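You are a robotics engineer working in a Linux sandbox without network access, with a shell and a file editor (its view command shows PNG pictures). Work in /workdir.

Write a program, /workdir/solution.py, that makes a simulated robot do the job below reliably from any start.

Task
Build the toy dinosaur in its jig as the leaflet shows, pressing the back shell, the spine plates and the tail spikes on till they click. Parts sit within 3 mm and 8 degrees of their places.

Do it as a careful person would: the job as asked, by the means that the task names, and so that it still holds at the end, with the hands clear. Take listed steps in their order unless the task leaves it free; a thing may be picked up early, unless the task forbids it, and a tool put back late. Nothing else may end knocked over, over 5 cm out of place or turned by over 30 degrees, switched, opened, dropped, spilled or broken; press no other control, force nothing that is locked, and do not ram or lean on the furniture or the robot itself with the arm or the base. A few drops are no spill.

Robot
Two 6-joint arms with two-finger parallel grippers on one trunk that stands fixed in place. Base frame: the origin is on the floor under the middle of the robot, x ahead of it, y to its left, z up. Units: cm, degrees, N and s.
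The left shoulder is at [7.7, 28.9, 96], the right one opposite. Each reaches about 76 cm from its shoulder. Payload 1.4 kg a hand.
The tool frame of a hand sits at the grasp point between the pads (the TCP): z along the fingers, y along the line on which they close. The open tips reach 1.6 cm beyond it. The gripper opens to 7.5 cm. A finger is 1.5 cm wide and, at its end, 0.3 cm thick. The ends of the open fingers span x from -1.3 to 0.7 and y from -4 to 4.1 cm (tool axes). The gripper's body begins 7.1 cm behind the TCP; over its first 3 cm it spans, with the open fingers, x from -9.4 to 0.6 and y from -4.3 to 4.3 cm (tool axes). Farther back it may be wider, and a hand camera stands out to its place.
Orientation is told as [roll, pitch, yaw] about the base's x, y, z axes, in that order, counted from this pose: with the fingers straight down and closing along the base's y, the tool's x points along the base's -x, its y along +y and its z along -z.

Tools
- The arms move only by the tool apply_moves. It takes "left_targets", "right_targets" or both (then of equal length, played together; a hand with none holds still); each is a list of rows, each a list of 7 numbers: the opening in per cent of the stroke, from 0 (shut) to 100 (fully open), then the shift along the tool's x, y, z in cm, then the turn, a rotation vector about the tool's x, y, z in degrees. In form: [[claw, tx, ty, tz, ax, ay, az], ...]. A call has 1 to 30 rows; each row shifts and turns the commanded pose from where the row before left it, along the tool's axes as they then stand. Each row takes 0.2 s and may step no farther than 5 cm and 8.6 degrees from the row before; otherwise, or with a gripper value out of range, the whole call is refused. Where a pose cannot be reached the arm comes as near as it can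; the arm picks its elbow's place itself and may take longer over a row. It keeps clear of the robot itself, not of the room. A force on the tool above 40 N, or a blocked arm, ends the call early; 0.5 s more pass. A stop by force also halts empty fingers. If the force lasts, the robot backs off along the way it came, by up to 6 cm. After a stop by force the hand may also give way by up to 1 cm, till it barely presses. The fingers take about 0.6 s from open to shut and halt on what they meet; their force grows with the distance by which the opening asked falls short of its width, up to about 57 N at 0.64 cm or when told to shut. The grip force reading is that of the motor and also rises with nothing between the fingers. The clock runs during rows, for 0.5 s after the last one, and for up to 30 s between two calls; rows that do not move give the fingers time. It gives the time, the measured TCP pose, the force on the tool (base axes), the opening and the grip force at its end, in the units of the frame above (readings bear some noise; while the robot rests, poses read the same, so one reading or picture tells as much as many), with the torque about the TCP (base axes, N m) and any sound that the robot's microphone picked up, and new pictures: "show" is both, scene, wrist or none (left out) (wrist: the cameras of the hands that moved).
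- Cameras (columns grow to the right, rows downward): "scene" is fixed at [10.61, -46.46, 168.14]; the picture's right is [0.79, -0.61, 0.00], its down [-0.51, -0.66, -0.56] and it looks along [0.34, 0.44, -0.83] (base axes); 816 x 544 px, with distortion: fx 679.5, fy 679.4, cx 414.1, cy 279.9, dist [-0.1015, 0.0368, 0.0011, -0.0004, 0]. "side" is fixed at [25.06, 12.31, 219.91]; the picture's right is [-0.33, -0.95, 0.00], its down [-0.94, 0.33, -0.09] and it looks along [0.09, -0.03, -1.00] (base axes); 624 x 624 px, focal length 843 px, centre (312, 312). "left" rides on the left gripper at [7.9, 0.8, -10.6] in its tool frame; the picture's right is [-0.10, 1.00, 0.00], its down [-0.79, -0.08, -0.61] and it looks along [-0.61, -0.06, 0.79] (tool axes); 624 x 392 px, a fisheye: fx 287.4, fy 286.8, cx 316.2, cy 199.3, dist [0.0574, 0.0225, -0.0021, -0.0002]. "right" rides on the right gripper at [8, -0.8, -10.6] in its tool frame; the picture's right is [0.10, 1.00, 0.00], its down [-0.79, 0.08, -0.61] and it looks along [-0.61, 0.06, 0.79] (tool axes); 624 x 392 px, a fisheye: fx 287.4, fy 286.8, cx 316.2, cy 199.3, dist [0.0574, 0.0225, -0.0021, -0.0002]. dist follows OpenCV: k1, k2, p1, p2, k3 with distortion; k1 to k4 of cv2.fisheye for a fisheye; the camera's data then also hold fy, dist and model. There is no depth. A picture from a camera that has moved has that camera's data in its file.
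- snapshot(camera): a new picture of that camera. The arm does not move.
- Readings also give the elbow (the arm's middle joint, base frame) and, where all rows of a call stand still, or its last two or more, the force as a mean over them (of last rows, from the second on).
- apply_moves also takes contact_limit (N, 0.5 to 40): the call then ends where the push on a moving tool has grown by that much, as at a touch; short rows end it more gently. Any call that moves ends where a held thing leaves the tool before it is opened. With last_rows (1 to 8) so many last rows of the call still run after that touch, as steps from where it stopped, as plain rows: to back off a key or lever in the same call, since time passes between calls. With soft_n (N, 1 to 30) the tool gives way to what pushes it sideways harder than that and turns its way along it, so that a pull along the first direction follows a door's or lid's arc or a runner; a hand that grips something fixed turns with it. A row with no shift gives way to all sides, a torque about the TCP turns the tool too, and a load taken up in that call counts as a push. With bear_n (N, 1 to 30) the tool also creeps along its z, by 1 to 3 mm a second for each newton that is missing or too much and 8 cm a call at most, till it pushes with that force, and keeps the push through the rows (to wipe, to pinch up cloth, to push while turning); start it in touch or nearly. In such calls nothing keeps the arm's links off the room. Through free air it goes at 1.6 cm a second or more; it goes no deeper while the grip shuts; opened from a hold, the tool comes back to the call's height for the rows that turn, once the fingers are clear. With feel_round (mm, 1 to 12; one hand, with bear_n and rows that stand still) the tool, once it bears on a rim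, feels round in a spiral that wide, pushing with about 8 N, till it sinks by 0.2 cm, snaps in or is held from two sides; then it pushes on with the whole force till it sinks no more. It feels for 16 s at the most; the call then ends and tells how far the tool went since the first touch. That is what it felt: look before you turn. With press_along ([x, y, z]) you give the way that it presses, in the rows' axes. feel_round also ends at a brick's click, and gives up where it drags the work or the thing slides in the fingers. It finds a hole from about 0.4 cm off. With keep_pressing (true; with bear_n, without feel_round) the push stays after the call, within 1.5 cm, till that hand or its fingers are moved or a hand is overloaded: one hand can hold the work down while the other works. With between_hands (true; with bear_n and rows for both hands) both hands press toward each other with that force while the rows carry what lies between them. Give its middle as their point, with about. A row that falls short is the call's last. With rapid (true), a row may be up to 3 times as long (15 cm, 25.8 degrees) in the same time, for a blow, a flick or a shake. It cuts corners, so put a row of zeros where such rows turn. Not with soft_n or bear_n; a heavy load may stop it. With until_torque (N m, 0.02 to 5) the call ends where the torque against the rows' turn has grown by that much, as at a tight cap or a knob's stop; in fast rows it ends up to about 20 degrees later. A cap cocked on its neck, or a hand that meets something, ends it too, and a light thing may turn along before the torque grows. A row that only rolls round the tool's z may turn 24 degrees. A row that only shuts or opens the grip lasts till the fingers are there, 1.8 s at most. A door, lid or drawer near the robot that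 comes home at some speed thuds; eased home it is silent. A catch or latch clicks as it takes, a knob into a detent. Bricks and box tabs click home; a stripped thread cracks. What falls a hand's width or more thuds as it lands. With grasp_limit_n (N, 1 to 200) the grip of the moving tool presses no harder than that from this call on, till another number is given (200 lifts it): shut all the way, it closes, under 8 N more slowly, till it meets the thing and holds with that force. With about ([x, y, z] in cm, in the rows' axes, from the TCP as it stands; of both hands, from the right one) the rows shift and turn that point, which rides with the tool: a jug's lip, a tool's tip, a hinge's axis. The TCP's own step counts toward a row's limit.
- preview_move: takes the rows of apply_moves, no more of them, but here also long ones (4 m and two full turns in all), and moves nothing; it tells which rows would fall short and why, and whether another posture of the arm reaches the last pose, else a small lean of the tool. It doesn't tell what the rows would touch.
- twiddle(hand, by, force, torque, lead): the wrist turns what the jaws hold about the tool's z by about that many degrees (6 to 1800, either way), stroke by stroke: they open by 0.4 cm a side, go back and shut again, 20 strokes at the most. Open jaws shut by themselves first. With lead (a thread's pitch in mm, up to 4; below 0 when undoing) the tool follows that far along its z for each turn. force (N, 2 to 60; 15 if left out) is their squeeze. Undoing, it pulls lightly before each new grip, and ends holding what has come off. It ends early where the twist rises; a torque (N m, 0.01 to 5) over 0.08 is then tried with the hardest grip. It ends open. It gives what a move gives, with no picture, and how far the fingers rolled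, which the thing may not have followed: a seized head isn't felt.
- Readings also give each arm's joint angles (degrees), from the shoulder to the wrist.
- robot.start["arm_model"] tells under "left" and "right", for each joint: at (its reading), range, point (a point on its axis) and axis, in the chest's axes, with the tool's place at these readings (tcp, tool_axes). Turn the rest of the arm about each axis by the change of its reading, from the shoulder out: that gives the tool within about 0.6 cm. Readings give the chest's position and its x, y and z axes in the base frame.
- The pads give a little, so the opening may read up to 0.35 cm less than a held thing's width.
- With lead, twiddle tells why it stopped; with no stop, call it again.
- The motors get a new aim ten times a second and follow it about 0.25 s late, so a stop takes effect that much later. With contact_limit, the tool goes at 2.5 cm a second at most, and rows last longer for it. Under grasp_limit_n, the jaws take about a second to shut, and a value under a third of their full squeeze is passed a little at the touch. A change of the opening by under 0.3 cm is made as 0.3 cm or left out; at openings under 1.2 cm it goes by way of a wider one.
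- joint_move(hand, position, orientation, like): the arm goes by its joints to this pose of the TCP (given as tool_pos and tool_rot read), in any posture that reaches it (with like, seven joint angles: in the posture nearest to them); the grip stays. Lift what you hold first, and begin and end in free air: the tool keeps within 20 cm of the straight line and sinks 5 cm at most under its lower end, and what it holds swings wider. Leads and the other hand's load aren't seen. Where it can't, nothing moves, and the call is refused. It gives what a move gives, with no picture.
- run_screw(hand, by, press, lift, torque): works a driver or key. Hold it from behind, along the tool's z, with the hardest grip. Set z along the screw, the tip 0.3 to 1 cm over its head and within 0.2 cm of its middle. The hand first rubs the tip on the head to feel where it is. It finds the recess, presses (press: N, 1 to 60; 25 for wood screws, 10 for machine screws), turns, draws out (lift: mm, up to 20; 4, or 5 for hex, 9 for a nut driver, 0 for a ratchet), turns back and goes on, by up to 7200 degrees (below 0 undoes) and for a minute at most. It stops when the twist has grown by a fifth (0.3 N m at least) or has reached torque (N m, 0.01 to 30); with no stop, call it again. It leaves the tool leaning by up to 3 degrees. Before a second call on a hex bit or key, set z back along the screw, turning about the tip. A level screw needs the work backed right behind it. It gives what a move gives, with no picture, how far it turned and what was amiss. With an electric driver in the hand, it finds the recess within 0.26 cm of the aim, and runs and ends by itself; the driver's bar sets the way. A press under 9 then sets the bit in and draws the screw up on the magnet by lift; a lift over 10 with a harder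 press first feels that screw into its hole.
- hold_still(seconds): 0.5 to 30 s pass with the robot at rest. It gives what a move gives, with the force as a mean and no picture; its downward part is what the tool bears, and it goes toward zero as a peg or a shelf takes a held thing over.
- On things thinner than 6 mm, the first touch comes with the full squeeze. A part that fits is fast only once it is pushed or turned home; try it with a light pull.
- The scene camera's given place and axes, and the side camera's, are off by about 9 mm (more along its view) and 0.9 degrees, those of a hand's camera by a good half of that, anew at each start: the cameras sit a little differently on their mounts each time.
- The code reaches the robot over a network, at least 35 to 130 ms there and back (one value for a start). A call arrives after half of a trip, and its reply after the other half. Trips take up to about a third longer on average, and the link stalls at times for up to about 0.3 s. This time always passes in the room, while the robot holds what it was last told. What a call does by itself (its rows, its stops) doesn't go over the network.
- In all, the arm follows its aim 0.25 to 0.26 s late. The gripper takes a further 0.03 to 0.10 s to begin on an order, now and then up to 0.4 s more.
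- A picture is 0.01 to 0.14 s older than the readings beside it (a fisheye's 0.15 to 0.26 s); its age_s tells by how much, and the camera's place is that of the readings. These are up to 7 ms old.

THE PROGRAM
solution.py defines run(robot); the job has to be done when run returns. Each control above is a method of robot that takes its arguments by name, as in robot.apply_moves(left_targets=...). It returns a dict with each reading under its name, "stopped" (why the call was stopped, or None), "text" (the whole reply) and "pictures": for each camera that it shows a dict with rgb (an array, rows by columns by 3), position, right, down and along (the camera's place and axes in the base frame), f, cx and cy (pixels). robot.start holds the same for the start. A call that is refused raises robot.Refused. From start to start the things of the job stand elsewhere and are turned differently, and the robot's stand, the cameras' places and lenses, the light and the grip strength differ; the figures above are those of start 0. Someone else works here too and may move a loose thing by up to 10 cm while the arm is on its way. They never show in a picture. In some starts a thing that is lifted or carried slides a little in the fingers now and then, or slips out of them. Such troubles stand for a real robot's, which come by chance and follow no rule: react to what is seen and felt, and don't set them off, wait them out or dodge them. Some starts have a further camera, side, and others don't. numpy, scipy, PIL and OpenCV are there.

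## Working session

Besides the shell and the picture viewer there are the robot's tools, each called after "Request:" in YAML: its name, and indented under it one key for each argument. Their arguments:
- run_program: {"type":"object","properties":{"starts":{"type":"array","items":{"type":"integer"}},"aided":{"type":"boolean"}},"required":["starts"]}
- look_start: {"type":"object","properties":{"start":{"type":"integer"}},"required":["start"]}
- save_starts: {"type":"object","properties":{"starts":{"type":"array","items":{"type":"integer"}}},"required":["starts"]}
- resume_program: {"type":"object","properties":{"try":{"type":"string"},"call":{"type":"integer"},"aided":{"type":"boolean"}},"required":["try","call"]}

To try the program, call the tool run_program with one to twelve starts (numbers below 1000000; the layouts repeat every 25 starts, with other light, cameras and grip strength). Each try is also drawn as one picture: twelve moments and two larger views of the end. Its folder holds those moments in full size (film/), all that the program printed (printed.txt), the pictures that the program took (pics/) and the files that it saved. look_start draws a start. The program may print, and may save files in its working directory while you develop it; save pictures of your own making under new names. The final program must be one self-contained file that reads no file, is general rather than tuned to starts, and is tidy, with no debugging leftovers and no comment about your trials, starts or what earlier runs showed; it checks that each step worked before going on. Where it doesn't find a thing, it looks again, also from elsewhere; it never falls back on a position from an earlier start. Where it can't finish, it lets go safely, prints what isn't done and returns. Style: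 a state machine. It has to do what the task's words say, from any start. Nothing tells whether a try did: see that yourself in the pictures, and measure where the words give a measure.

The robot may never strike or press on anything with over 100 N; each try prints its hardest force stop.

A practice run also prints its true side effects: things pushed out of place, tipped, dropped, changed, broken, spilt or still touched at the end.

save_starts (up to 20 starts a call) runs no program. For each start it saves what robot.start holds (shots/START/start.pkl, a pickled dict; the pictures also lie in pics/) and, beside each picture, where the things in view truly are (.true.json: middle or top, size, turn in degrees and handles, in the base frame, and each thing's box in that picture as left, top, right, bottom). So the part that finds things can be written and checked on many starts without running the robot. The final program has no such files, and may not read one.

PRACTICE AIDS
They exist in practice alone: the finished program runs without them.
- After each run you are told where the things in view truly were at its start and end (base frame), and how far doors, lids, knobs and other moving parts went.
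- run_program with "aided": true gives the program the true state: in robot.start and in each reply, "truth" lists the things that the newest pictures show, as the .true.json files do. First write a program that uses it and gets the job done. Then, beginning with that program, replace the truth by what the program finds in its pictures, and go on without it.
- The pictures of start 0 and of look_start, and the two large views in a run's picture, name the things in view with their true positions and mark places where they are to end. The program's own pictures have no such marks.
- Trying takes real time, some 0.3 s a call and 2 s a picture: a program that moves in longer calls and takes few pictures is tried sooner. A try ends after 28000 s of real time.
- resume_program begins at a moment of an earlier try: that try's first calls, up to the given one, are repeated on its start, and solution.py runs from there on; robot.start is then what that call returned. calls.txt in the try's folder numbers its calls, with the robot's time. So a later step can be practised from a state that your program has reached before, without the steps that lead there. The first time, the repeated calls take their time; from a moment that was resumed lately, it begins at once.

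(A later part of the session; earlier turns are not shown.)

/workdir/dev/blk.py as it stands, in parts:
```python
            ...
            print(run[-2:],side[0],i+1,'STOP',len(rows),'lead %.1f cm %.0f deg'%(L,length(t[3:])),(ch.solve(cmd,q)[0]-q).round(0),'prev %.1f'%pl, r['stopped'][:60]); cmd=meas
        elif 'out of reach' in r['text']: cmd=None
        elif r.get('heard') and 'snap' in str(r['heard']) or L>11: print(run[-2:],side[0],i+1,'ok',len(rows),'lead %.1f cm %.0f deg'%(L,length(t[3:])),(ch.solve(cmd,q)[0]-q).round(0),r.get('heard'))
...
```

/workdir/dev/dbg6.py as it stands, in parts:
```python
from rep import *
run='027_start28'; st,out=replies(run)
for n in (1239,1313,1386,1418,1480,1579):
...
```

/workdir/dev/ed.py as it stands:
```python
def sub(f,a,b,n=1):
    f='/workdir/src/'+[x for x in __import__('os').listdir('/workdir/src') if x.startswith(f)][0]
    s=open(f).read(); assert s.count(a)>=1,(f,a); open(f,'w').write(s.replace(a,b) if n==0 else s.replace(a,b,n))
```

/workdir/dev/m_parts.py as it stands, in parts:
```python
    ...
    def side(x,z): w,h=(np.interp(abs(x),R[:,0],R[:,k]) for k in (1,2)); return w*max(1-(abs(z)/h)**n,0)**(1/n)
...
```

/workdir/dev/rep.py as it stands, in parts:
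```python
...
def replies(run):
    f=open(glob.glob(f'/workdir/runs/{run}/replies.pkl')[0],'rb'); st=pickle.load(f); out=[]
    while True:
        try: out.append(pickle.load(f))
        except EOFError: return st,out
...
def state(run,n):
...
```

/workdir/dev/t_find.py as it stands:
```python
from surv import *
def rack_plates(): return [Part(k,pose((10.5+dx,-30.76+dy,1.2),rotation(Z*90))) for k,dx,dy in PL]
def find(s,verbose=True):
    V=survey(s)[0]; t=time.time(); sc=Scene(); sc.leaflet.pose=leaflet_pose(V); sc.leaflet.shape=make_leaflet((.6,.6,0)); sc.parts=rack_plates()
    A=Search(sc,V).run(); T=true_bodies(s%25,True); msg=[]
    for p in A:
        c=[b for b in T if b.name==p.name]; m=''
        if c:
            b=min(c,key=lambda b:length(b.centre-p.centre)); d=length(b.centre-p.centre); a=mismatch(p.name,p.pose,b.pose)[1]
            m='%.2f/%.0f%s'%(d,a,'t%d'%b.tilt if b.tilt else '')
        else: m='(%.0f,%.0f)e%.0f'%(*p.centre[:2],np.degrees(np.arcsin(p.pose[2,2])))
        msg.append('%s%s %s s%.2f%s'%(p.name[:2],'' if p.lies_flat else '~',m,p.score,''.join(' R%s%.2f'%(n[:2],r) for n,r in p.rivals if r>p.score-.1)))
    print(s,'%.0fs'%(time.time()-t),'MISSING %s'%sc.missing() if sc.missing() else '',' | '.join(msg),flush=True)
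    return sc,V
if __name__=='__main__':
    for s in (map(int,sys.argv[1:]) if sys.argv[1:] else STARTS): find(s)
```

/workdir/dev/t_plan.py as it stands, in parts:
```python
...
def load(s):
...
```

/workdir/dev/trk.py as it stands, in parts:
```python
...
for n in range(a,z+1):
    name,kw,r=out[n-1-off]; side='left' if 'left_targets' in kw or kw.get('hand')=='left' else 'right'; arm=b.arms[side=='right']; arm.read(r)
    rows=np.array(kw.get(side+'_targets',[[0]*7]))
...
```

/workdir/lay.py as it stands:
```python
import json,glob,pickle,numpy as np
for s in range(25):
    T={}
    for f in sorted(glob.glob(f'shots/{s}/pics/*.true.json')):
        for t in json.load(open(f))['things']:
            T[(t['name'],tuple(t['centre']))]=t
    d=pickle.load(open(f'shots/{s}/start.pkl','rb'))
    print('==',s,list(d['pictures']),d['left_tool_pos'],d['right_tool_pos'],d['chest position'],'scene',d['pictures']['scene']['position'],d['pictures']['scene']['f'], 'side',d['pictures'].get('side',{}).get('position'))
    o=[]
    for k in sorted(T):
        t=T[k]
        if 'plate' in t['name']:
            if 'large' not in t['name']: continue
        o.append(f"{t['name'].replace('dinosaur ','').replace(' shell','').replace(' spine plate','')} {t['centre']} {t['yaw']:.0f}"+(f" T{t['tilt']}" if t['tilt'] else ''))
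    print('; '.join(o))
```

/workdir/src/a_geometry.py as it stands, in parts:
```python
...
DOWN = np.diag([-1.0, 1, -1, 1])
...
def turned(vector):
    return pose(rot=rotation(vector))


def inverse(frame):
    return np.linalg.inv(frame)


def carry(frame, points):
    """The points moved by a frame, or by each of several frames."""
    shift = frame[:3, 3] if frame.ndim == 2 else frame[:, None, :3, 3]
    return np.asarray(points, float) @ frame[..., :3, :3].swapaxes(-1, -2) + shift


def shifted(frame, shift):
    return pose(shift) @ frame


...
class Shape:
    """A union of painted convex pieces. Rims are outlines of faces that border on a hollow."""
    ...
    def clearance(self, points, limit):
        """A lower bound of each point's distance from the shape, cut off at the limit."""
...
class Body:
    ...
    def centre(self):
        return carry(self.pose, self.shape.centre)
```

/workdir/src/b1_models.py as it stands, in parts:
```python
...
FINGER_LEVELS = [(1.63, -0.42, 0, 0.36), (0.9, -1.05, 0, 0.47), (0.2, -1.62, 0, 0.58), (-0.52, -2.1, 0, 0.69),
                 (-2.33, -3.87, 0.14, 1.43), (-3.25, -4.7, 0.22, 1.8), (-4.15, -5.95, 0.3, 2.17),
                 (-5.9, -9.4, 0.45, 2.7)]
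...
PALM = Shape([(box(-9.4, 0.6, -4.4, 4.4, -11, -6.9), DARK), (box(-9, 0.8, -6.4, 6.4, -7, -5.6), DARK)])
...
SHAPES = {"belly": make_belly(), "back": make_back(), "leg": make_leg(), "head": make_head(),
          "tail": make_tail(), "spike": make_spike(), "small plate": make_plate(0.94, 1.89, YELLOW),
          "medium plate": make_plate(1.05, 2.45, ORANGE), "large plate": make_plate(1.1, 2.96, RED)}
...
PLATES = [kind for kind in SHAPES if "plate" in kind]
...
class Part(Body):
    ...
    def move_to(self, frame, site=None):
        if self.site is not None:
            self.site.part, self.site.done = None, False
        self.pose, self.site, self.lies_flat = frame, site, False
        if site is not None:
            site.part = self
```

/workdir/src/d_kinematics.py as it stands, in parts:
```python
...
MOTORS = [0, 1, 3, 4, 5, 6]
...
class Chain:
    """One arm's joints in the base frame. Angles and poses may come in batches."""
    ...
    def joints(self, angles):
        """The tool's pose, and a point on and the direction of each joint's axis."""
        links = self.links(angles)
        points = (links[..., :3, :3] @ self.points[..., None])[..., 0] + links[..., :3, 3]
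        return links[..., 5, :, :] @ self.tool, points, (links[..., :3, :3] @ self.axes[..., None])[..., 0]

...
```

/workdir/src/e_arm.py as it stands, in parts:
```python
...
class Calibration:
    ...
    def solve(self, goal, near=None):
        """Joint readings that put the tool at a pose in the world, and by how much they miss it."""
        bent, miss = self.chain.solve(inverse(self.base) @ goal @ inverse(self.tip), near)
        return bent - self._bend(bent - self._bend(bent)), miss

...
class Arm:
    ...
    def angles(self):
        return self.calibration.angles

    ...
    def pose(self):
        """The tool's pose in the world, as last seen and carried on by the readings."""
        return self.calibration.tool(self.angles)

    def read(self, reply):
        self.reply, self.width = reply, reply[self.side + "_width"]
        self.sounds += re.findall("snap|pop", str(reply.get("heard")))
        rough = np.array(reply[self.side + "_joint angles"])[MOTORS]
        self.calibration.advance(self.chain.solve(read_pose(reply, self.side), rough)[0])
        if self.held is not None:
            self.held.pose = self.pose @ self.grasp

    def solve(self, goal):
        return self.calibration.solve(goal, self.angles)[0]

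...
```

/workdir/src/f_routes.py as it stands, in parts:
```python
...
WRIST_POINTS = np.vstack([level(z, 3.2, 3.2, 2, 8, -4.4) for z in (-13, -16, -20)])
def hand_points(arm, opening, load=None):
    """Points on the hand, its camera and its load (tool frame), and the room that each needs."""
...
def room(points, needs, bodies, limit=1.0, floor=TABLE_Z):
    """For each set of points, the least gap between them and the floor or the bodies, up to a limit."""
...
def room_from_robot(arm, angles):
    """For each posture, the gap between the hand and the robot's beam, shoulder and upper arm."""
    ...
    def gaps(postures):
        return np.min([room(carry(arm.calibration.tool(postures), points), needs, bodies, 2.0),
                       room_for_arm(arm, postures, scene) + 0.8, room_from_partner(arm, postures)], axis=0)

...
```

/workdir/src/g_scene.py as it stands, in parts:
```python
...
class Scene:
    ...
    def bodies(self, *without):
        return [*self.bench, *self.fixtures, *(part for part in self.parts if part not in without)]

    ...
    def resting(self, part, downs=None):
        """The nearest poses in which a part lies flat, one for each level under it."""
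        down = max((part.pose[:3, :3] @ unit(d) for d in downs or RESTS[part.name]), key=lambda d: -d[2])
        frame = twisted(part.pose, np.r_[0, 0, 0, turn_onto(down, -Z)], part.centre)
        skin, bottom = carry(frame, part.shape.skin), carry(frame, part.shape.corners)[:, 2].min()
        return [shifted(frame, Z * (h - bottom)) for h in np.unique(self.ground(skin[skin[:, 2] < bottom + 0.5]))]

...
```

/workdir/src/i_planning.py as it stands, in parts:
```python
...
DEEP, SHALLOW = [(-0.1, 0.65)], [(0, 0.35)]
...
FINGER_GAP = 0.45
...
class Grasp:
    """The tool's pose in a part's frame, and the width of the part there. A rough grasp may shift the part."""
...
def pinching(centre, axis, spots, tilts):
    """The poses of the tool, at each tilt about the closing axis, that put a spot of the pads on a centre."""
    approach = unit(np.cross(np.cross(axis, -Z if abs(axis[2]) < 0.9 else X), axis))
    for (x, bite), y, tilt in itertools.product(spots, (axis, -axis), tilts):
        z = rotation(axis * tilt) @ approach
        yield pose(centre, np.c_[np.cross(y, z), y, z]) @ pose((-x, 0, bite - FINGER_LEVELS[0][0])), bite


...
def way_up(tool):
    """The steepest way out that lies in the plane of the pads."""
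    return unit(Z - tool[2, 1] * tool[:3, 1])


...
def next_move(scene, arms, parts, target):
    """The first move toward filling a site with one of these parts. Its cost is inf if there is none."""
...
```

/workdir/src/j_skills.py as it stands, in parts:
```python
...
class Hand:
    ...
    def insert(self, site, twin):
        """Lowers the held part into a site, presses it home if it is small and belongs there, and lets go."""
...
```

Request:
run_program:
  starts: [26,29]

```text
start 26: the program ran to its end; ended at 194 s after 179 calls; force stops 0; side effects: none; picture: runs/028_start26/film.png
truly, at the start (base frame, cm): belly shell middle [32.0, 42.9, 74.1], turned 83.0 degrees; dinosaur leg middle [25.4, 45.1, 75.6], turned -37.0 degrees; dinosaur leg middle [40.0, 49.5, 74.8], turned -57.0 degrees; dinosaur leg middle [28.0, 22.4, 75.6], turned 172.0 degrees; dinosaur leg middle [54.6, 19.5, 75.6], turned -122.0 degrees; dinosaur head middle [28.9, -22.4, 74.1], turned -100.0 degrees; dinosaur tail middle [24.0, 0.7, 74.1], turned -80.0 degrees; back shell middle [59.6, 40.3, 74.2], turned 48.0 degrees; small spine plate middle [46.0, -21.0, 74.6], turned -90.0 degrees; medium spine plate middle [46.0, -31.0, 74.9], turned -90.0 degrees; large spine plate middle [51.5, -21.0, 75.2], turned -90.0 degrees; medium spine plate middle [46.0, -16.0, 74.9], turned -90.0 degrees; small spine plate middle [51.5, -16.0, 74.6], turned -90.0 degrees; medium spine plate middle [51.5, -26.0, 74.9], turned -90.0 degrees; small spine plate middle [46.0, -26.0, 74.6], turned -90.0 degrees; small spine plate middle [51.5, -31.0, 74.6], turned -90.0 degrees
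truly, at the end (base frame, cm): belly shell middle [32.0, 42.9, 74.1], turned 83.0 degrees; dinosaur leg middle [25.4, 45.1, 75.6], turned -37.0 degrees; dinosaur leg middle [40.0, 49.5, 74.8], turned -57.0 degrees; dinosaur leg middle [28.0, 22.4, 75.6], turned 172.0 degrees; dinosaur leg middle [54.6, 19.5, 75.6], turned -122.0 degrees; dinosaur head middle [28.9, -22.4, 74.1], turned -100.0 degrees; dinosaur tail middle [24.0, 0.7, 74.1], turned -80.0 degrees; back shell middle [59.6, 40.3, 74.2], turned 48.0 degrees; small spine plate middle [46.0, -21.0, 74.6], turned -90.0 degrees; medium spine plate middle [46.0, -31.0, 74.9], turned -90.0 degrees; large spine plate middle [51.5, -21.0, 75.2], turned -90.0 degrees; medium spine plate middle [46.0, -16.0, 74.9], turned -90.0 degrees; small spine plate middle [51.5, -16.0, 74.6], turned -90.0 degrees; medium spine plate middle [51.5, -26.0, 74.9], turned -90.0 degrees; small spine plate middle [46.0, -26.0, 74.6], turned -90.0 degrees; small spine plate middle [51.5, -31.0, 74.6], turned -90.0 degrees
lean 0 back q 0.86 seen 0.02 [ 0.56  0.39  0.3   0.23  0.14  0.01  0.01  0.    0.    0.   -0.01 -0.01 -0.02 -0.02] 12.2
lean -55 front q 0.40 seen 0.16 [0.42 0.25 0.17 0.14 0.14 0.16 0.13 0.1  0.12 0.11 0.1  0.1  0.1  0.09] 4.9
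no 45
lean -30 front q 0.57 seen 0.15 [0.66 0.45 0.34 0.18 0.19 0.14 0.14 0.14 0.14 0.14 0.13 0.13 0.12 0.11] 9.5
lean 0 back q 0.84 seen 0.02 [ 0.47  0.47  0.42  0.3   0.25  0.06  0.02  0.02  0.03  0.02  0.    0.   -0.01 -0.01] 12.3
Not done: belly shell, leg, leg, leg, leg, head, tail, back shell, small plate on the back, medium plate on the back, large plate on the back, medium plate on the back, small plate on the back, small plate on the head, medium plate on the tail, small plate on the tail, tail spike, tail spike, tail spike, tail spike
calls 179 pics 32 sim 194 cpu 14 wall 168

start 29: the program ran to its end; ended at 176 s after 117 calls; force stops 0; side effects: none; picture: runs/028_start29/film.png
truly, at the start (base frame, cm): belly shell middle [29.8, 60.3, 73.3], turned -175.0 degrees; dinosaur leg middle [37.7, 38.6, 75.6], turned -168.0 degrees; dinosaur leg middle [26.9, 19.7, 75.6], turned -103.0 degrees; dinosaur leg middle [27.4, 37.1, 75.6], turned 76.0 degrees; dinosaur leg middle [51.2, 30.9, 75.6], turned -7.0 degrees; dinosaur head middle [48.9, -35.0, 73.7], turned 78.0 degrees; dinosaur tail middle [53.1, 5.5, 74.1], turned -102.0 degrees; back shell middle [55.3, 44.8, 74.9], turned -121.0 degrees; small spine plate middle [46.0, -16.0, 74.6], turned -90.0 degrees; medium spine plate middle [46.0, -26.0, 74.9], turned -90.0 degrees; large spine plate middle [51.5, -16.0, 75.2], turned -90.0 degrees; medium spine plate middle [46.0, -11.0, 74.9], turned -90.0 degrees; small spine plate middle [51.5, -11.0, 74.6], turned -90.0 degrees; medium spine plate middle [51.5, -21.0, 74.9], turned -90.0 degrees; small spine plate middle [46.0, -21.0, 74.6], turned -90.0 degrees; small spine plate middle [51.5, -26.0, 74.6], turned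 -90.0 degrees
truly, at the end (base frame, cm): belly shell middle [29.8, 60.3, 73.3], turned -175.0 degrees; dinosaur leg middle [37.7, 38.6, 75.6], turned -168.0 degrees; dinosaur leg middle [26.9, 19.7, 75.6], turned -103.0 degrees; dinosaur leg middle [27.4, 37.1, 75.6], turned 76.0 degrees; dinosaur leg middle [51.2, 30.9, 75.6], turned -7.0 degrees; dinosaur head middle [48.9, -35.0, 73.7], turned 78.0 degrees; dinosaur tail middle [53.1, 5.5, 74.1], turned -102.0 degrees; back shell middle [55.3, 44.8, 74.9], turned -121.0 degrees; small spine plate middle [46.0, -16.0, 74.6], turned -90.0 degrees; medium spine plate middle [46.0, -26.0, 74.9], turned -90.0 degrees; large spine plate middle [51.5, -16.0, 75.2], turned -90.0 degrees; medium spine plate middle [46.0, -11.0, 74.9], turned -90.0 degrees; small spine plate middle [51.5, -11.0, 74.6], turned -90.0 degrees; medium spine plate middle [51.5, -21.0, 74.9], turned -90.0 degrees; small spine plate middle [46.0, -21.0, 74.6], turned -90.0 degrees; small spine plate middle [51.5, -26.0, 74.6], turned -90.0 degrees
lean 0 back q 0.86 seen -0.06 [ 0.61  0.43  0.25  0.25  0.12 -0.06 -0.06 -0.08 -0.09 -0.1  -0.12 -0.13 -0.14 -0.17] 13.0
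Not done: belly shell, leg, leg, leg, leg, head, tail, back shell, small plate on the back, medium plate on the back, large plate on the back, medium plate on the back, small plate on the back, small plate on the head, medium plate on the tail, small plate on the tail, tail spike, tail spike, tail spike, tail spike
calls 117 pics 30 sim 176 cpu 11 wall 142
```

```bash
cd /workdir && grep -h "MISHAP\|  ! " runs/028_start2*/log.txt | cut -c1-200 | uniq -f2 -c | head; tail -3 runs/028_start29/log.txt
```

```text
      1 166 184s   ! apply_moves None None 
      1 166 184s MISHAP the arm found no way
      1 168 185s   ! apply_moves None None 
      1 168 185s MISHAP the arm found no way
      1 169 186s   ! apply_moves None None 
      1 169 186s MISHAP the arm found no way
      1 170 187s   ! apply_moves None None 
      1 170 187s MISHAP the arm found no way
      1 171 188s   ! apply_moves None None 
      1 171 188s MISHAP the arm found no way
117 176s   ! apply_moves None None 
117 176s MISHAP the arm found no way
117 176s STATE report cpu 11
```

```bash
cd /workdir/dev && python3 - <<'E'
from rep import *
for run,ns in (('028_start26',(165,166,167,168)),('028_start29',(104,105,106,107,108))):
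  st,out=replies(run)
  for n in ns:
    name,kw,r=out[n-1]
    if isinstance(r,str): print(r); continue
    t=r['text']; i=t.find('out of reach'); print(n,name,len(kw.get('left_targets',[])),r['left_joint angles'],r['left_tool_pos'],t[max(0,i-80):i+330].replace('\n',' ') if i>=0 else '')
print(Chain(st,'left').low,Chain(st,'left').high)
E
grep -B6 -m1 MISHAP ../runs/028_start29/log.txt | cut -c1-150
```

```text
165 apply_moves 1 [7.8, 23.0, 0.0, 129.4, 28.7, 89.4, -53.9] [32.12, 29.81, 77.37] 
166 apply_moves 23 [59.5, 29.5, 0.0, 113.2, 41.2, 141.1, 84.6] [31.38, 6.97, 81.92] 29.5, 0.0, 113.2, 41.2, 141.1, 84.6] left_elbow: [13.6, 17.1, 118.98] left hand out of reach, approached as far as the arm can: row 20 (row 20: the arm would meet the robot's body; short by 1.5 cm and 6.0 degrees) right_tool_pos: [28.67, -43.25, 101.28] right_tool_rot: [-0.5, -22.3, -29.7] right_wrist_force: [0.8, -1.0, -0.3] right_ft_torque: [0.03, 0.02, -0.02] right_width: 7.46 right_grasp_force: 0.0 righ
167 apply_moves 2 [59.5, 29.7, 0.0, 113.2, 41.3, 141.1, 84.6] [31.37, 6.99, 81.88] 
168 apply_moves 1 [59.5, 29.7, 0.0, 113.2, 41.3, 141.1, 84.6] [31.37, 6.98, 81.88] 29.7, 0.0, 113.2, 41.3, 141.1, 84.6] left_elbow: [13.61, 17.0, 118.9] left hand out of reach, approached as far as the arm can: row 1 (row 1: the arm would meet the robot's body; short by 0.7 cm and 1.0 degrees) right_tool_pos: [28.67, -43.25, 101.29] right_tool_rot: [-0.5, -22.3, -29.7] right_wrist_force: [0.9, -0.6, 0.5] right_ft_torque: [0.05, 0.02, -0.03] right_width: 7.46 right_grasp_force: 0.1 right_j
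104 apply_moves 23 [61.4, 13.2, 0.0, 123.0, 40.0, 144.0, 89.1] [30.18, 8.3, 87.47] 13.2, 0.0, 123.0, 40.0, 144.0, 89.1] left_elbow: [9.81, 22.9, 121.71] left hand out of reach, approached as far as the arm can: row 20 (row 20: the arm would meet the robot's body; short by 2.2 cm and 0.0 degrees) right_tool_pos: [30.59, -38.97, 101.14] right_tool_rot: [0.0, -22.3, -20.2] right_wrist_force: [1.9, 0.0, 1.9] right_ft_torque: [0.01, 0.06, 0.03] right_width: 7.49 right_grasp_force: 0.0 right_jo
105 apply_moves 2 [61.5, 13.3, 0.0, 123.0, 40.0, 143.9, 89.1] [30.16, 8.28, 87.44] 
106 apply_moves 1 [61.5, 13.3, 0.0, 123.0, 40.0, 143.9, 89.1] [30.16, 8.28, 87.44] 13.3, 0.0, 123.0, 40.0, 143.9, 89.1] left_elbow: [9.81, 22.9, 121.71] left hand out of reach, approached as far as the arm can: row 1 (row 1: the arm would meet the robot's body; short by 0.6 cm and 1.0 degrees) right_tool_pos: [30.58, -38.98, 101.14] right_tool_rot: [0.0, -22.3, -20.2] right_wrist_force: [2.3, -0.7, 0.7] right_ft_torque: [0.0, 0.04, 0.01] right_width: 7.49 right_grasp_force: 0.1 right_join
107 apply_moves 1 [61.5, 13.3, 0.0, 123.0, 40.0, 143.9, 89.1] [30.16, 8.28, 87.44] 13.3, 0.0, 123.0, 40.0, 143.9, 89.1] left_elbow: [9.81, 22.9, 121.71] left hand out of reach, approached as far as the arm can: row 1 (row 1: the arm would meet the robot's body; short by 0.6 cm and 1.0 degrees) right_tool_pos: [30.58, -38.98, 101.14] right_tool_rot: [0.0, -22.3, -20.2] right_wrist_force: [1.5, -0.2, 1.1] right_ft_torque: [0.02, 0.02, 0.05] right_width: 7.49 right_grasp_force: 0.0 right_joi
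108 apply_moves 1 [61.5, 13.3, 0.0, 123.0, 40.0, 143.9, 89.1] [30.16, 8.28, 87.43] 13.3, 0.0, 123.0, 40.0, 143.9, 89.1] left_elbow: [9.81, 22.9, 121.71] left hand out of reach, approached as far as the arm can: row 1 (row 1: the arm would meet the robot's body; short by 0.5 cm and 1.0 degrees) right_tool_pos: [30.58, -38.98, 101.14] right_tool_rot: [0.0, -22.3, -20.2] right_wrist_force: [1.8, 0.2, 0.6] right_ft_torque: [0.04, 0.04, 0.0] right_width: 7.49 right_grasp_force: 0.0 right_joint
[-148.  -88.    2.  -88.    2. -118.] [173. 118. 175.  88. 178. 118.]
73 127s  look#73 0.76 [-0.2 0.4 -0.5|0.2 0.1 0.1]
73 127s found [('spike', array([ 18.9, -44.8,  -0.2]), np.float64(0.63))] missing []
73 127s STATE touch_test cpu 10
77 137s  look#77 0.86 [0.2 0.7 -1.0|0.0 0.1 0.0]
84 143s  look#84 0.86 [-0.3 -0.3 0.1|-0.1 -0.0 0.0]
104 165s   ! apply_moves None None 
104 165s MISHAP the arm found no way
```

```bash
cd /workdir/dev && ls; python3 - <<'E'
from rep import *
for run,n in (('028_start26',166),('028_start29',104),('027_start29',1517),('027_start29',1554),('027_start28',802)):
    st,out=replies(run); b=state(run,n); r=out[n-1][2]; side='left' if 'left_targets' in out[n-1][1] else 'right'; arm=b.arms[side=='right']; arm.read(r)
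    t=r['text']; i=t.find('out of reach'); print(run,n,side,arm.angles.round(0),t[i+45:i+150])
    tool,j,_=arm.chain.joints(arm.angles)
    print('  room',room_from_robot(arm,arm.angles[None]),'cam',carry(tool,arm.mount[:3,3]).round(1),'wrist',j[3].round(1),j[4].round(1),'palm minx',carry(tool,PALM.corners)[np.argmin(carry(tool,PALM.corners)[:,0])].round(1),'tcp',tool[:3,3].round(1), 'w', carry(tool,WRIST_POINTS)[np.argmin(carry(tool,WRIST_POINTS)[:,0])].round(1))
E
```

```text
P_back.pkl
P_belly.pkl
P_head.pkl
P_leg.pkl
P_spike.pkl
P_tail.pkl
an1.py
an10.py
an11.py
an12.py
an13.py
an2.py
an3.py
an4.py
an5.py
an6.py
an7.py
an8.py
an9.py
ba.py
beam.pkl
beam.py
beam2.py
blk.py
c_plot.py
c_samples.py
c_samples2.py
cal1.pkl
cal1.py
cal2.py
crop.py
dbg1.py
dbg2.py
dbg3.py
dbg4.py
dbg5.py
dbg6.py
ed.py
ent.py
ev.py
finger1.pkl
h16.pkl
leaf.py
leaf2.py
leaf3.py
leaf4.py
leaf5.py
leafviews.pkl
lib.py
m_finger.py
m_parts.py
m_static.py
mkscenes.py
ov.py
plan1.txt
plan2.txt
plot.py
reach1.py
rep.py
room1.py
room2.py
room3.py
samples.pkl
samples2.pkl
scene25.pkl
scene26.pkl
scene27.pkl
scene28.pkl
scene29.pkl
scene30.pkl
scene31.pkl
scene32.pkl
scene33.pkl
scene34.pkl
scene37.pkl
scene38.pkl
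scene45.pkl
scene46.pkl
scene47.pkl
static1.pkl
static2.pkl
statics.py
surv.py
t_find.py
t_find2.py
t_jig.py
t_leaf.py
t_plan.py
t_poke.py
t_reach.py
t_why.py
trk.py
truth.py
txt.py
zoom.py
028_start26 166 left [ 60.  30. 113.  41. 141.  85.] n: row 20 (row 20: the arm would meet the robot's body; short by 1.5 cm and 6.0 degrees)
right_tool_pos: 
  room [1.42] cam [18.9  1.7 82.8] wrist [ 23.5   0.2 103.1] [25.3 -2.8 95.4] palm minx [21.9  6.  89. ] tcp [31.4  7.  81.9] w [18.7  0.7 96.4]
028_start29 104 left [ 61.  13. 123.  40. 144.  89.] n: row 20 (row 20: the arm would meet the robot's body; short by 2.2 cm and 0.0 degrees)
right_tool_pos: 
  room [1.619] cam [18.5  3.5 87.3] wrist [ 20.    4.3 108.2] [ 22.1   0.4 101.1] palm minx [19.8  8.1 93.2] tcp [30.2  8.3 87.5] w [ 15.6   3.9 100.8]
027_start29 1517 left [  66.   50.  110.   -1.  149. -109.] n: row 1 (row 1: the arm would meet the robot's body; short by 2.3 cm and 5.0 degrees)
right_tool_pos: [3
  room [0.777] cam [32.9 -3.4 91.8] wrist [20.5 -3.  91.6] [23.  -8.7 86. ] palm minx [23.  -0.9 77.3] tcp [37.8 -1.6 80.4] w [17.1 -4.1 84.2]
027_start29 1554 left [  66.   49.  111.   -1.  145. -109.] n: row 1 (row 1: the arm would meet the robot's body; short by 0.7 cm and 2.0 degrees)
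right_tool_pos: [3
  room [0.93] cam [33.4 -3.1 92.1] wrist [20.6 -2.7 92.4] [23.2 -8.5 87. ] palm minx [22.9 -1.1 77.9] tcp [37.8 -1.9 80.4] w [17.2 -3.9 85.2]
027_start28 802 left [-61. -49.  93.  80.  75. -22.] n: row 8 (row 8: joint 4 at its end (1 is at the shoulder); short by 3.2 cm and 5.0 degrees)
right_tool_p
  room [9.945] cam [  2.7  32.  117.4] wrist [  3.4  25.2 135.1] [  7.4  32.5 134.3] palm minx [  4.5  36.3 124.6] tcp [ 14.1  39.4 118.4] w [  1.7  29.9 131.3]
```

```bash
cd /workdir
cat dev/ed.py dev/t_plan.py; cat src/a_geometry.py | sed -n 1,110p
```

```text
def sub(f,a,b,n=1):
    f='/workdir/src/'+[x for x in __import__('os').listdir('/workdir/src') if x.startswith(f)][0]
    s=open(f).read(); assert s.count(a)>=1,(f,a); open(f,'w').write(s.replace(a,b) if n==0 else s.replace(a,b,n))
from t_find import *
def load(s):
    lp,parts=pickle.load(open(f'scene{s}.pkl','rb')); sc=Scene(); sc.leaflet.pose=lp; sc.leaflet.shape=make_leaflet((.6,.6,0))
    sc.parts=rack_plates()
    for p in sc.parts:
        site=min((x for x in sc.sites if x.name=='rack'),key=lambda x:length(x.pose[:3,3]-p.pose[:3,3])); p.site=site; site.part=p
    sc.parts+=[Part(k,f) for k,f in parts]
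    for p in sc.parts:
        if p.name=='spike':
            z=p.pose[:3,2]; x=unit(-Z+z[2]*z); p.pose=pose(p.pose[:3,3],np.c_[x,np.cross(z,x),z])
    arms=fake_arms(s)[0]; arms[0].partner,arms[1].partner=arms[1],arms[0]
    for a in arms: a.calibration.angles=parking(a,sc); a.calibration.flaws[1]*=0
    return sc,arms
def sim(s,only=None):
    sc,arms=load(s); out=[]; T=time.process_time(); moves=0
    for step in sc.steps:
        for site in step:
            t=time.process_time(); msg=site.kind[:2]+':'; SITE=site; last=None
            for hop in range(5):
                loose=[p for p in sc.parts if p.name==site.kind and not p.fixed]
                if not loose: msg+='NONE'; break
                if only and site.kind not in only: loose[0].move_to(site.pose,site); site.done=True; msg=''; break
                w=next_move(sc,arms,loose,site)
                if not np.isfinite(w.cost): p=w.part; msg+='FAIL%s'%(p.centre.round()[:2]); p.move_to(site.pose,site); site.done=True; break
                msg+='%s%s%.0f'%('~' if w.grasp.rough else '',w.arm.side[0],w.cost); moves+=1; p=last=w.part
                p.move_to(w.pose if w.site is None else w.site.pose@w.pose,w.site)
                if w.site is None: p.pose=sc.resting(p)[0]
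                if w.site is site: site.done=True; break
                msg+='>'
            if not site.done: msg+=site.name+str(site.local[:3,3])
            if len(msg)>5 or msg[-1:]>'3': out.append(msg+('[%.0fs]'%(time.process_time()-t) if time.process_time()-t>8 else ''))
    print(s,'moves',moves,'%.0fs'%(time.process_time()-T),' '.join(out),flush=True)
if __name__=='__main__':
    for s in (map(int,sys.argv[1:]) if sys.argv[1:] else STARTS): sim(s)
"""Builds the toy dinosaur in its jig.

Units are cm, degrees, N and s; poses are 4 x 4 matrices. The "world" frame has
its origin on the mat under the jig's cradle, and the head end of the jig at +y.
"""
import collections
import functools
import itertools
import re

import cv2
import numpy as np
from scipy import ndimage
from scipy.spatial import ConvexHull


# ---------------------------------------------------------------- geometry

X, Y, Z = np.eye(3)
DOWN = np.diag([-1.0, 1, -1, 1])


def unit(v):
    v = np.asarray(v, float)
    return v / np.maximum(np.linalg.norm(v, axis=-1, keepdims=True), 1e-12)


def length(v):
    return float(np.linalg.norm(v))


def rotation(vector):
    """The matrix of a rotation vector given in degrees."""
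    return cv2.Rodrigues(np.radians(np.asarray(vector, float)))[0]


def rotation_vector(rot):
    """The rotation vector of a matrix, in degrees."""
    axis = np.array([rot[2, 1] - rot[1, 2], rot[0, 2] - rot[2, 0], rot[1, 0] - rot[0, 1]]) / 2
    sine, cosine = length(axis), (np.trace(rot) - 1) / 2
    if sine < 1e-4 and cosine < 0:
        return np.degrees(cv2.Rodrigues(np.ascontiguousarray(rot))[0].ravel())
    return axis * np.degrees(np.arctan2(sine, cosine)) / max(sine, 1e-12)


def pose(position=(0, 0, 0), rot=None):
    out = np.eye(4)
    out[:3, 3] = position
    if rot is not None:
        out[:3, :3] = rot
    return out


def turned(vector):
    return pose(rot=rotation(vector))


def inverse(frame):
    return np.linalg.inv(frame)


def carry(frame, points):
    """The points moved by a frame, or by each of several frames."""
    shift = frame[:3, 3] if frame.ndim == 2 else frame[:, None, :3, 3]
    return np.asarray(points, float) @ frame[..., :3, :3].swapaxes(-1, -2) + shift


def shifted(frame, shift):
    return pose(shift) @ frame


def twisted(frame, twist, pivot):
    """The frame shifted by twist[:3] and turned by twist[3:] about a world point."""
    rot = rotation(twist[3:])
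    return pose(pivot + twist[:3] + rot @ (frame[:3, 3] - pivot), rot @ frame[:3, :3])


def twist_between(start, end, point=(0, 0, 0)):
    """Shift of a point riding on the frame, and turn, from start to end in world axes."""
    return np.r_[carry(end, point) - carry(start, point),
                 rotation_vector(end[:3, :3] @ start[:3, :3].T)]


def blend(start, end, share):
    return twisted(start, twist_between(start, end) * share, start[:3, 3])


def angle_between(a, b):
    return float(np.degrees(np.arccos(np.clip(unit(a) @ unit(b), -1, 1))))


def turn_onto(a, b):
    """The least turn that lays one direction onto another."""
    axis = np.cross(a, b)
    return angle_between(a, b) * unit(axis if length(axis) > 1e-9 else np.cross(a, (0.6, 0.8, 0)))


def heading(vector):
    return float(np.degrees(np.arctan2(vector[1], vector[0])))


def stiffness(shift, turn, axes=None):
    """The weight matrix of a pose known to these spreads (cm, degrees) along given axes."""
    spread = np.r_[np.broadcast_to(shift, 3), np.broadcast_to(turn, 3)]
    basis = np.kron(np.eye(2), np.eye(3) if axes is None else axes)
    return basis @ np.diag(spread ** -2.0) @ basis.T


class Shape:
    """A union of painted convex pieces. Rims are outlines of faces that border on a hollow."""
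```

```bash
cd /workdir && cp -r src /tmp/src_027 && python3 - <<'E'
import sys; sys.path.insert(0,'dev')
from ed import sub
# --- finger pads
sub('f','''    """Points on the finger at +y, close together near its tip."""''','''    """Points on the finger at +y and on its pad, close together near the tip."""''')
sub('f','''        points += [(x, y, z) for x in np.linspace(back, 0.45, int((0.45 - back) / spacing) + 2) for y in (inner, outer)]
''','''        back, front = min(back, -PAD_EDGE), PAD_EDGE if z > -2 else 0.45
        points += [(x, y, z) for x in np.linspace(back, front, int((front - back) / spacing) + 2) for y in (inner, outer)]
''')
sub('b1','''FINGERS = [Shape(''','''FINGERTIP, PAD_EDGE = FINGER_LEVELS[0][0], 0.75
FINGERS = [Shape(''')
sub('f','FINGER_LEVELS[0][0]','FINGERTIP',0)
sub('i','FINGER_LEVELS[0][0]','FINGERTIP',0)
sub('f','''    gaps[:, -1] -= 1.2
    return gaps.min(1)''','''    gaps[:, -1] -= 1.6
    return gaps.min(1) - 0.6''')
# --- joint limits
sub('d','''        self.low, self.high = np.array(model["range"])[MOTORS].T
        self.safe = (np.maximum(self.low + 4, [-180, -60, 28, -90, 25, -180]),
                     np.minimum(self.high - 4, [180, 110, 170, 90, 155, 180]))
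''','''        self.low, self.high = np.array(model["range"])[MOTORS].T
        self.usable = (np.maximum(self.low + 0.5, [-180, -180, 21, -90, 10, -180]), self.high - 0.5)
        self.safe = (np.maximum(self.low + 5, [-180, -60, 30, -90, 25, -180]),
                     np.minimum(self.high - 5, [180, 110, 170, 90, 155, 180]))
''')
sub('e','''self.chain.solve(inverse(self.base) @ goal @ inverse(self.tip), near)''','''self.chain.solve(inverse(self.base) @ goal @ inverse(self.tip), near, self.chain.usable)''')
sub('e','''        for posture in postures:
            start = reached[-1] if reached else self.command
''','''        for posture in np.clip(postures, *self.chain.usable):
            start = reached[-1] if reached else self.command
''')
sub('e','''                self.command = self.angles + self.sag
                return False''','''                self.command = self.angles + (0 if self.reply["stopped"] else self.sag)
                return False''')
sub('e','''            self.sag += gain * (last - self.angles)''','''            self.sag = np.clip(self.sag + gain * (last - self.angles), -4, 4)''')
# --- grasps
sub('i','CORNERS = [(0.22, 0.16), (-0.22, 0.16)]','CORNERS = [(0.5, 0.2), (-0.5, 0.2)]')
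sub('i','''"spike": [((0, 0, 0.82), Y, 1.2, SHALLOW, 0)],''','''"spike": [((0, 0, 0.82), Y, 1.2, [(0, 0.2)], -0.2)],''')
sub('i','''        found += [Grasp(frame, width, penalty + 2 * max(0.3 - bite, 0))
                  for frame, bite in pinching(centre, axis, spots, np.arange(0, 360, 7.5))
                  if SHAPES[kind].clearance(carry(frame, points), 0).min() > -0.13]
''','''        for frame, bite in pinching(centre, axis, spots, np.arange(0, 360, 7.5)):
            if SHAPES[kind].clearance(carry(frame, points), 0).min() > -0.13:
                if width < 1.5 and frame[2, 2] < 0:
                    lowest = carry(frame, finger)[:, 2].min()
                    frame = shifted(frame, Z * max((0.15 if kind == "spike" else 0.4) - lowest, 0))
                found.append(Grasp(frame, width, penalty + 2 * max(0.3 - bite, 0)))
''')
sub('i','(0.42, span / 2 + FINGER_GAP + 0.36, FINGERTIP)','(PAD_EDGE, span / 2 + FINGER_GAP + 0.36, FINGERTIP)')
sub('i','''    """The poses of the shut fingers, in a part's frame, in which their tips rest on its top."""
    top = pose(Z * SHAPES[kind].bounds[1, 2])
    return [Grasp(top @ turned(Z * yaw) @ turned(Y * pitch) @ DOWN @ pose((0.42 * np.sign(pitch), 0, -FINGERTIP)), 0)
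            for yaw, pitch in itertools.product(range(0, 360, 15), range(-30, 31, 10))]
''','''    """The poses of the shut fingers, in a part's frame, in which their tips rest on its top, across any slot there."""
    top = pose(Z * SHAPES[kind].bounds[1, 2])
    return [Grasp(top @ turned(Z * yaw) @ turned(Y * pitch) @ DOWN @ pose((PAD_EDGE * np.sign(pitch), 0, -FINGERTIP)), 0)
            for yaw, pitch in itertools.product(range(0, 360, 15), range(-30, 31, 10))
            if kind != "back" or 45 <= yaw % 180 <= 135]
''')
sub('i','''        points, needs = hand_points(arm, grasp.opening)
        lifts = way_up(tool) * np.array([0, 0.6, 1.3, 2.2, 3.4, 5])[:, None, None]
        gap = room(carry(tool, points) + lifts, needs, bodies, 0.35).min()
        if gap > -0.1:
            shut = room(carry(tool, hand_points(arm, grasp.width)[0])[None], needs, bodies[:-1], 0.35)[0]
            gap = min(gap, shut)
        return np.inf if gap < -0.04 else 2 * (1 - gap / 0.35) ** 2
''','''        points, needs = hand_points(arm, grasp.opening)
        lifts = way_up(tool) * np.array([0, 0.6, 1.3, 2.2, 3.4, 5])[:, None, None]
        gap = room(carry(tool, points) + lifts, needs, bodies, 0.35).min()
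        if gap < -0.04:
            return np.inf
        shut = carry(tool, hand_points(arm, grasp.width * (grasp.width > 1))[0]) + lifts[:3]
        others = room(shut, needs, [body for body in bodies[:-1] if body.name != "mat"], 0.6).min()
        return np.inf if others < 0.03 else 2 * (1 - gap / 0.35) ** 2 + 5 * (1 - others / 0.6) ** 2
''')
E
cd dev; cat > t_grasp.py <<'E'
from t_plan import *
# per site: chosen plan details
def sim2(s):
    sc,arms=load(s); out=[]; T=time.process_time()
    for step in sc.steps:
        for site in step:
            msg=site.kind[:2]+':'
            for hop in range(5):
                loose=[p for p in sc.parts if p.name==site.kind and not p.fixed]
                if not loose: msg+='NONE'; break
                if len(sys.argv)>2 and site.kind[:2] not in sys.argv[2]: loose[0].move_to(site.pose,site); site.done=True; msg=''; break
                w=next_move(sc,arms,loose,site)
                if not np.isfinite(w.cost): p=w.part; msg+='FAIL%s'%(p.centre.round()[:2]); p.move_to(site.pose,site); site.done=True; break
                p=w.part; frame=w.pose if w.site is None else w.site.pose@w.pose; tool=frame@w.grasp.frame
                gap=room(carry(tool,hand_points(w.arm,w.grasp.width*(w.grasp.width>1))[0])[None],hand_points(w.arm,0)[1],[b for b in sc.bodies(p) if b.name!='mat' and (w.site is None or w.site.host is None or b is not w.site.host.part)],.9)[0]
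                msg+='%s%s%s%.0f/%.0f°/%.0f'%('~' if w.grasp.rough else '','E'*(p.name in PLATES and w.grasp.width>1),w.arm.side[0],w.cost,np.degrees(np.arccos(-tool[2,2]-1e-9)),gap*10)
                p.move_to(frame,w.site)
                if w.site is None: p.pose=sc.resting(p)[0]
                if w.site is site: site.done=True; break
                msg+='>'
            if msg: out.append(msg)
    print(s,'%.0fs'%(time.process_time()-T),' '.join(out),flush=True)
for s in map(int,sys.argv[1].split(',')): sim2(s)
E
(timeout 550 python3 t_grasp.py 25,26,27,28,29,30,31,32 sm,me,la > /tmp/g1.txt 2>&1 &  timeout 550 python3 t_grasp.py 33,34,37,38,45,46,47 sm,me,la > /tmp/g2.txt 2>&1; wait); cat /tmp/g1.txt /tmp/g2.txt
```

```text
25 5s sm:r2/30°/9 me:r2/30°/9 la:r2/23°/5 me:r2/23°/5 sm:r1/15°/5 sm:r6/38°/2 me:r1/8°/4 sm:r1/8°/5
26 6s sm:r2/30°/9 me:r2/30°/9 la:r2/23°/5 me:r2/23°/5 sm:r1/15°/5 sm:r3/38°/4 me:r1/8°/4 sm:r1/8°/5
Traceback (most recent call last):
  File "/workdir/dev/t_grasp.py", line 23, in <module>
    for s in map(int,sys.argv[1].split(',')): sim2(s)
                                              ~~~~^^^
  File "/workdir/dev/t_grasp.py", line 16, in sim2
    msg+='%s%s%s%.0f/%.0f°/%.0f'%('~' if w.grasp.rough else '','E'*(p.name in PLATES and w.grasp.width>1),w.arm.side[0],w.cost,np.degrees(np.arccos(-tool[2,2]-1e-9)),gap*10)
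                                                               ~~~^^~~~~~~~~~~~~~~~~~~~~~~~~~~~~~~~~~~~~~
TypeError: can't multiply sequence by non-int of type 'numpy.bool'
Traceback (most recent call last):
  File "/workdir/dev/t_grasp.py", line 23, in <module>
    for s in map(int,sys.argv[1].split(',')): sim2(s)
                                              ~~~~^^^
  File "/workdir/dev/t_grasp.py", line 16, in sim2
    msg+='%s%s%s%.0f/%.0f°/%.0f'%('~' if w.grasp.rough else '','E'*(p.name in PLATES and w.grasp.width>1),w.arm.side[0],w.cost,np.degrees(np.arccos(-tool[2,2]-1e-9)),gap*10)
                                                               ~~~^^~~~~~~~~~~~~~~~~~~~~~~~~~~~~~~~~~~~~~
TypeError: can't multiply sequence by non-int of type 'numpy.bool'
```

```bash
cd /workdir/dev; sed -i "s/'E'\*(p.name in PLATES and w.grasp.width>1)/'E'*int(p.name in PLATES and w.grasp.width>1)/" t_grasp.py; (timeout 550 python3 t_grasp.py 27,28,29,30,31,32 sm,me,la > /tmp/g1.txt 2>&1 &  timeout 550 python3 t_grasp.py 33,34,37,38,45,46,47 sm,me,la > /tmp/g2.txt 2>&1; wait); cat /tmp/g1.txt /tmp/g2.txt; cd ..; python3 lay.py 2>/dev/null | cut -c1-100 | head -30
```

```text
27 7s sm:r3/45°/9 me:r8/0°/4>r3/45°/9 la:Er10/23°/8>r3/38°/5 me:r3/38°/4 sm:r2/30°/6 sm:Er8/45°/3 me:Er6/23°/2 sm:Er9/23°/6>r1/15°/7
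28 7s sm:l2/30°/9 me:l2/23°/8 la:r2/23°/5 me:r2/23°/5 sm:r1/15°/5 sm:l3/45°/5 me:r1/8°/4 sm:r1/8°/5
29 6s sm:l3/38°/9 me:l2/30°/8 la:r3/38°/5 me:r2/30°/5 sm:r2/23°/5 sm:l3/45°/5 me:r1/15°/5 sm:r1/8°/5
30 6s sm:r3/45°/9 me:r3/45°/9 la:r4/38°/5 me:r3/38°/4 sm:r2/30°/6 sm:r8/30°/4>l1/8°/4 me:r3/23°/4 sm:r2/15°/7
31 6s sm:r2/30°/9 me:r2/30°/9 la:r2/23°/5 me:r2/23°/5 sm:r1/15°/5 sm:r5/38°/2 me:r1/8°/4 sm:r1/8°/5
32 9s sm:r6/60°/7 me:r8/30°/9>l2/23°/8 la:Er10/30°/9>l2/23°/5 me:r4/53°/4 sm:r3/45°/4 sm:Er13/38°/3>l2/23°/4 me:Er7/38°/3 sm:Er11/30°/6>r2/30°/8 sp:NONE
33 11s sm:r8/38°/5>l1/15°/9 me:r8/30°/9>l2/23°/8 la:Er10/30°/9>l2/23°/5 me:r8/30°/9>l2/15°/4 sm:r3/45°/4 sm:Er13/30°/3>l1/15°/5 me:Er7/38°/3 sm:Er11/30°/6>r2/30°/8
34 6s sm:r1/8°/9 me:r1/0°/8 la:r1/8°/5 me:r1/15°/4 sm:r1/15°/5 sm:r1/8°/5 me:r1/8°/4 sm:r1/8°/5
37 7s sm:r3/45°/9 me:r3/38°/9 la:r3/38°/5 me:r2/30°/5 sm:r2/23°/5 sm:r7/15°/5>l1/8°/4 me:r1/15°/5 sm:r1/8°/5
38 5s sm:r1/0°/9 me:r1/0°/8 la:r1/0°/5 me:r1/8°/4 sm:r1/0°/5 sm:r1/0°/5 me:r1/15°/5 sm:r2/23°/8
45 7s sm:l2/23°/9 me:l1/8°/7 la:l2/30°/5 me:r2/30°/5 sm:r2/23°/5 sm:l2/30°/5 me:r1/15°/5 sm:r1/8°/5
46 9s sm:r9/38°/5>l2/30°/9 me:r9/30°/9>l2/30°/8 la:Er11/38°/9>l2/23°/5 me:r4/45°/4 sm:r3/45°/4 sm:Er13/30°/3>l2/30°/5 me:Er7/30°/2 sm:Er11/30°/6>r2/30°/8
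47 7s sm:l4/53°/9 me:l3/38°/8 la:r4/53°/7 me:r4/45°/4 sm:r3/45°/4 sm:r8/38°/5>l1/8°/4 me:r3/38°/5 sm:r2/30°/8
== 0 ['scene', 'right', 'left', 'side'] [31.47, 10.57, 95.21] [25.92, -46.74, 94.95] [0.01, 0.02, 96
back [47.3, 32.4, 74.9] -178; belly [30.1, 30.9, 74.1] 82; head [34.6, -19.3, 74.1] 8; leg [36.7, 39
== 1 ['scene', 'right', 'left', 'side'] [29.12, 16.24, 101.65] [27.15, -45.21, 95.04] [-0.03, -0.01,
back [59.6, 40.3, 74.2] 48 T3; belly [32.0, 42.9, 74.1] 83; head [28.9, -22.4, 74.1] -100; leg [25.4
== 2 ['scene', 'right', 'left', 'side'] [29.83, 14.65, 99.4] [26.82, -45.99, 95.09] [0.0, 0.0, 96.0]
back [63.3, 40.3, 74.9] -111; belly [51.5, 29.5, 74.1] -86; head [42.5, -39.8, 74.1] -170; leg [38.2
== 3 ['scene', 'right', 'left', 'side'] [31.3, 23.83, 95.07] [29.42, -41.07, 98.49] [-0.0, 0.01, 96.
back [52.7, 45.4, 74.5] -21 T10; belly [34.7, 48.7, 74.1] -12; head [49.5, -5.3, 74.1] 87; leg [19.1
== 4 ['scene', 'right', 'left', 'side'] [34.69, 18.77, 95.23] [28.85, -42.85, 94.97] [0.01, -0.01, 9
back [55.3, 44.8, 74.9] -121; belly [29.8, 60.3, 73.3] -175; head [48.9, -35.0, 73.7] 78 T7; leg [26
== 5 ['scene', 'right', 'left', 'side'] [31.91, 10.13, 95.21] [26.32, -46.8, 95.08] [0.0, 0.01, 95.9
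back [62.9, 42.0, 74.5] 120 T12; belly [46.5, 34.5, 74.1] -86; head [33.1, -21.6, 74.1] 178; leg [29
== 6 ['scene', 'right', 'left', 'side'] [31.75, 10.05, 95.25] [24.33, -48.52, 101.01] [0.01, 0.0, 96
back [60.4, 37.7, 74.9] 113; belly [34.7, 12.3, 74.1] 92; head [54.3, -45.6, 73.7] 99 T7; leg [29.0,
== 7 ['scene', 'right', 'left', 'side'] [33.17, 21.43, 95.15] [31.72, -10.55, 95.24] [0.01, 0.01, 96
back [61.5, 46.6, 74.9] -96; belly [51.5, 39.5, 74.1] -86; head [44.7, -32.1, 73.9] 92 T3; leg [34.5
== 8 ['scene', 'right', 'left', 'side'] [31.6, 23.4, 100.58] [26.97, -4.73, 95.18] [0.01, -0.0, 96.0
back [69.9, 42.6, 74.2] -66 T4; belly [44.2, 39.4, 74.1] 97; head [34.6, -11.6, 74.1] 102; leg [35.7
== 9 ['scene', 'right', 'left', 'side'] [25.36, 9.49, 101.7] [23.17, -49.07, 101.84] [-0.01, -0.01, 
back [38.8, 44.4, 74.1] 2; belly [49.8, 32.3, 74.1] 22; head [23.7, -18.1, 74.1] -39; leg [43.6, 20.
== 10 ['scene', 'right', 'left', 'side'] [32.36, 8.12, 95.31] [34.58, -18.96, 95.22] [-0.01, -0.02, 
back [48.0, 28.5, 74.9] -73; belly [37.0, 35.0, 74.1] -91; head [20.8, -22.9, 74.1] 123; leg [23.5, 
== 11 ['scene', 'right', 'left', 'side'] [31.6, 11.26, 98.96] [28.57, -17.24, 99.4] [0.01, 0.0, 96.0
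back [47.9, 36.4, 74.9] -103; belly [24.8, 22.1, 74.1] -78; head [28.3, -21.8, 74.1] -104; leg [19.0
== 12 ['scene', 'right', 'left', 'side'] [30.57, 13.55, 98.02] [26.72, -45.78, 94.97] [0.02, 0.02, 9
back [65.1, 35.4, 74.2] 162 T4; belly [46.5, 34.5, 74.1] -86; head [65.9, -24.3, 73.3] -16; leg [33.
== 13 ['scene', 'right', 'left', 'side'] [27.05, -2.49, 95.35] [17.44, -53.56, 98.93] [-0.01, -0.02,
back [51.0, 10.5, 74.9] -93; belly [25.0, -0.3, 74.1] 86; head [27.0, -44.2, 74.1] 54; leg [26.5, -1
== 14 ['scene', 'right', 'left', 'side'] [29.95, 14.67, 101.05] [26.65, -6.6, 97.73] [-0.01, -0.01, 
back [52.2, 43.7, 74.9] 80; belly [39.6, 44.6, 74.1] -78; head [30.6, -23.1, 74.1] -103; leg [26.5, 
```

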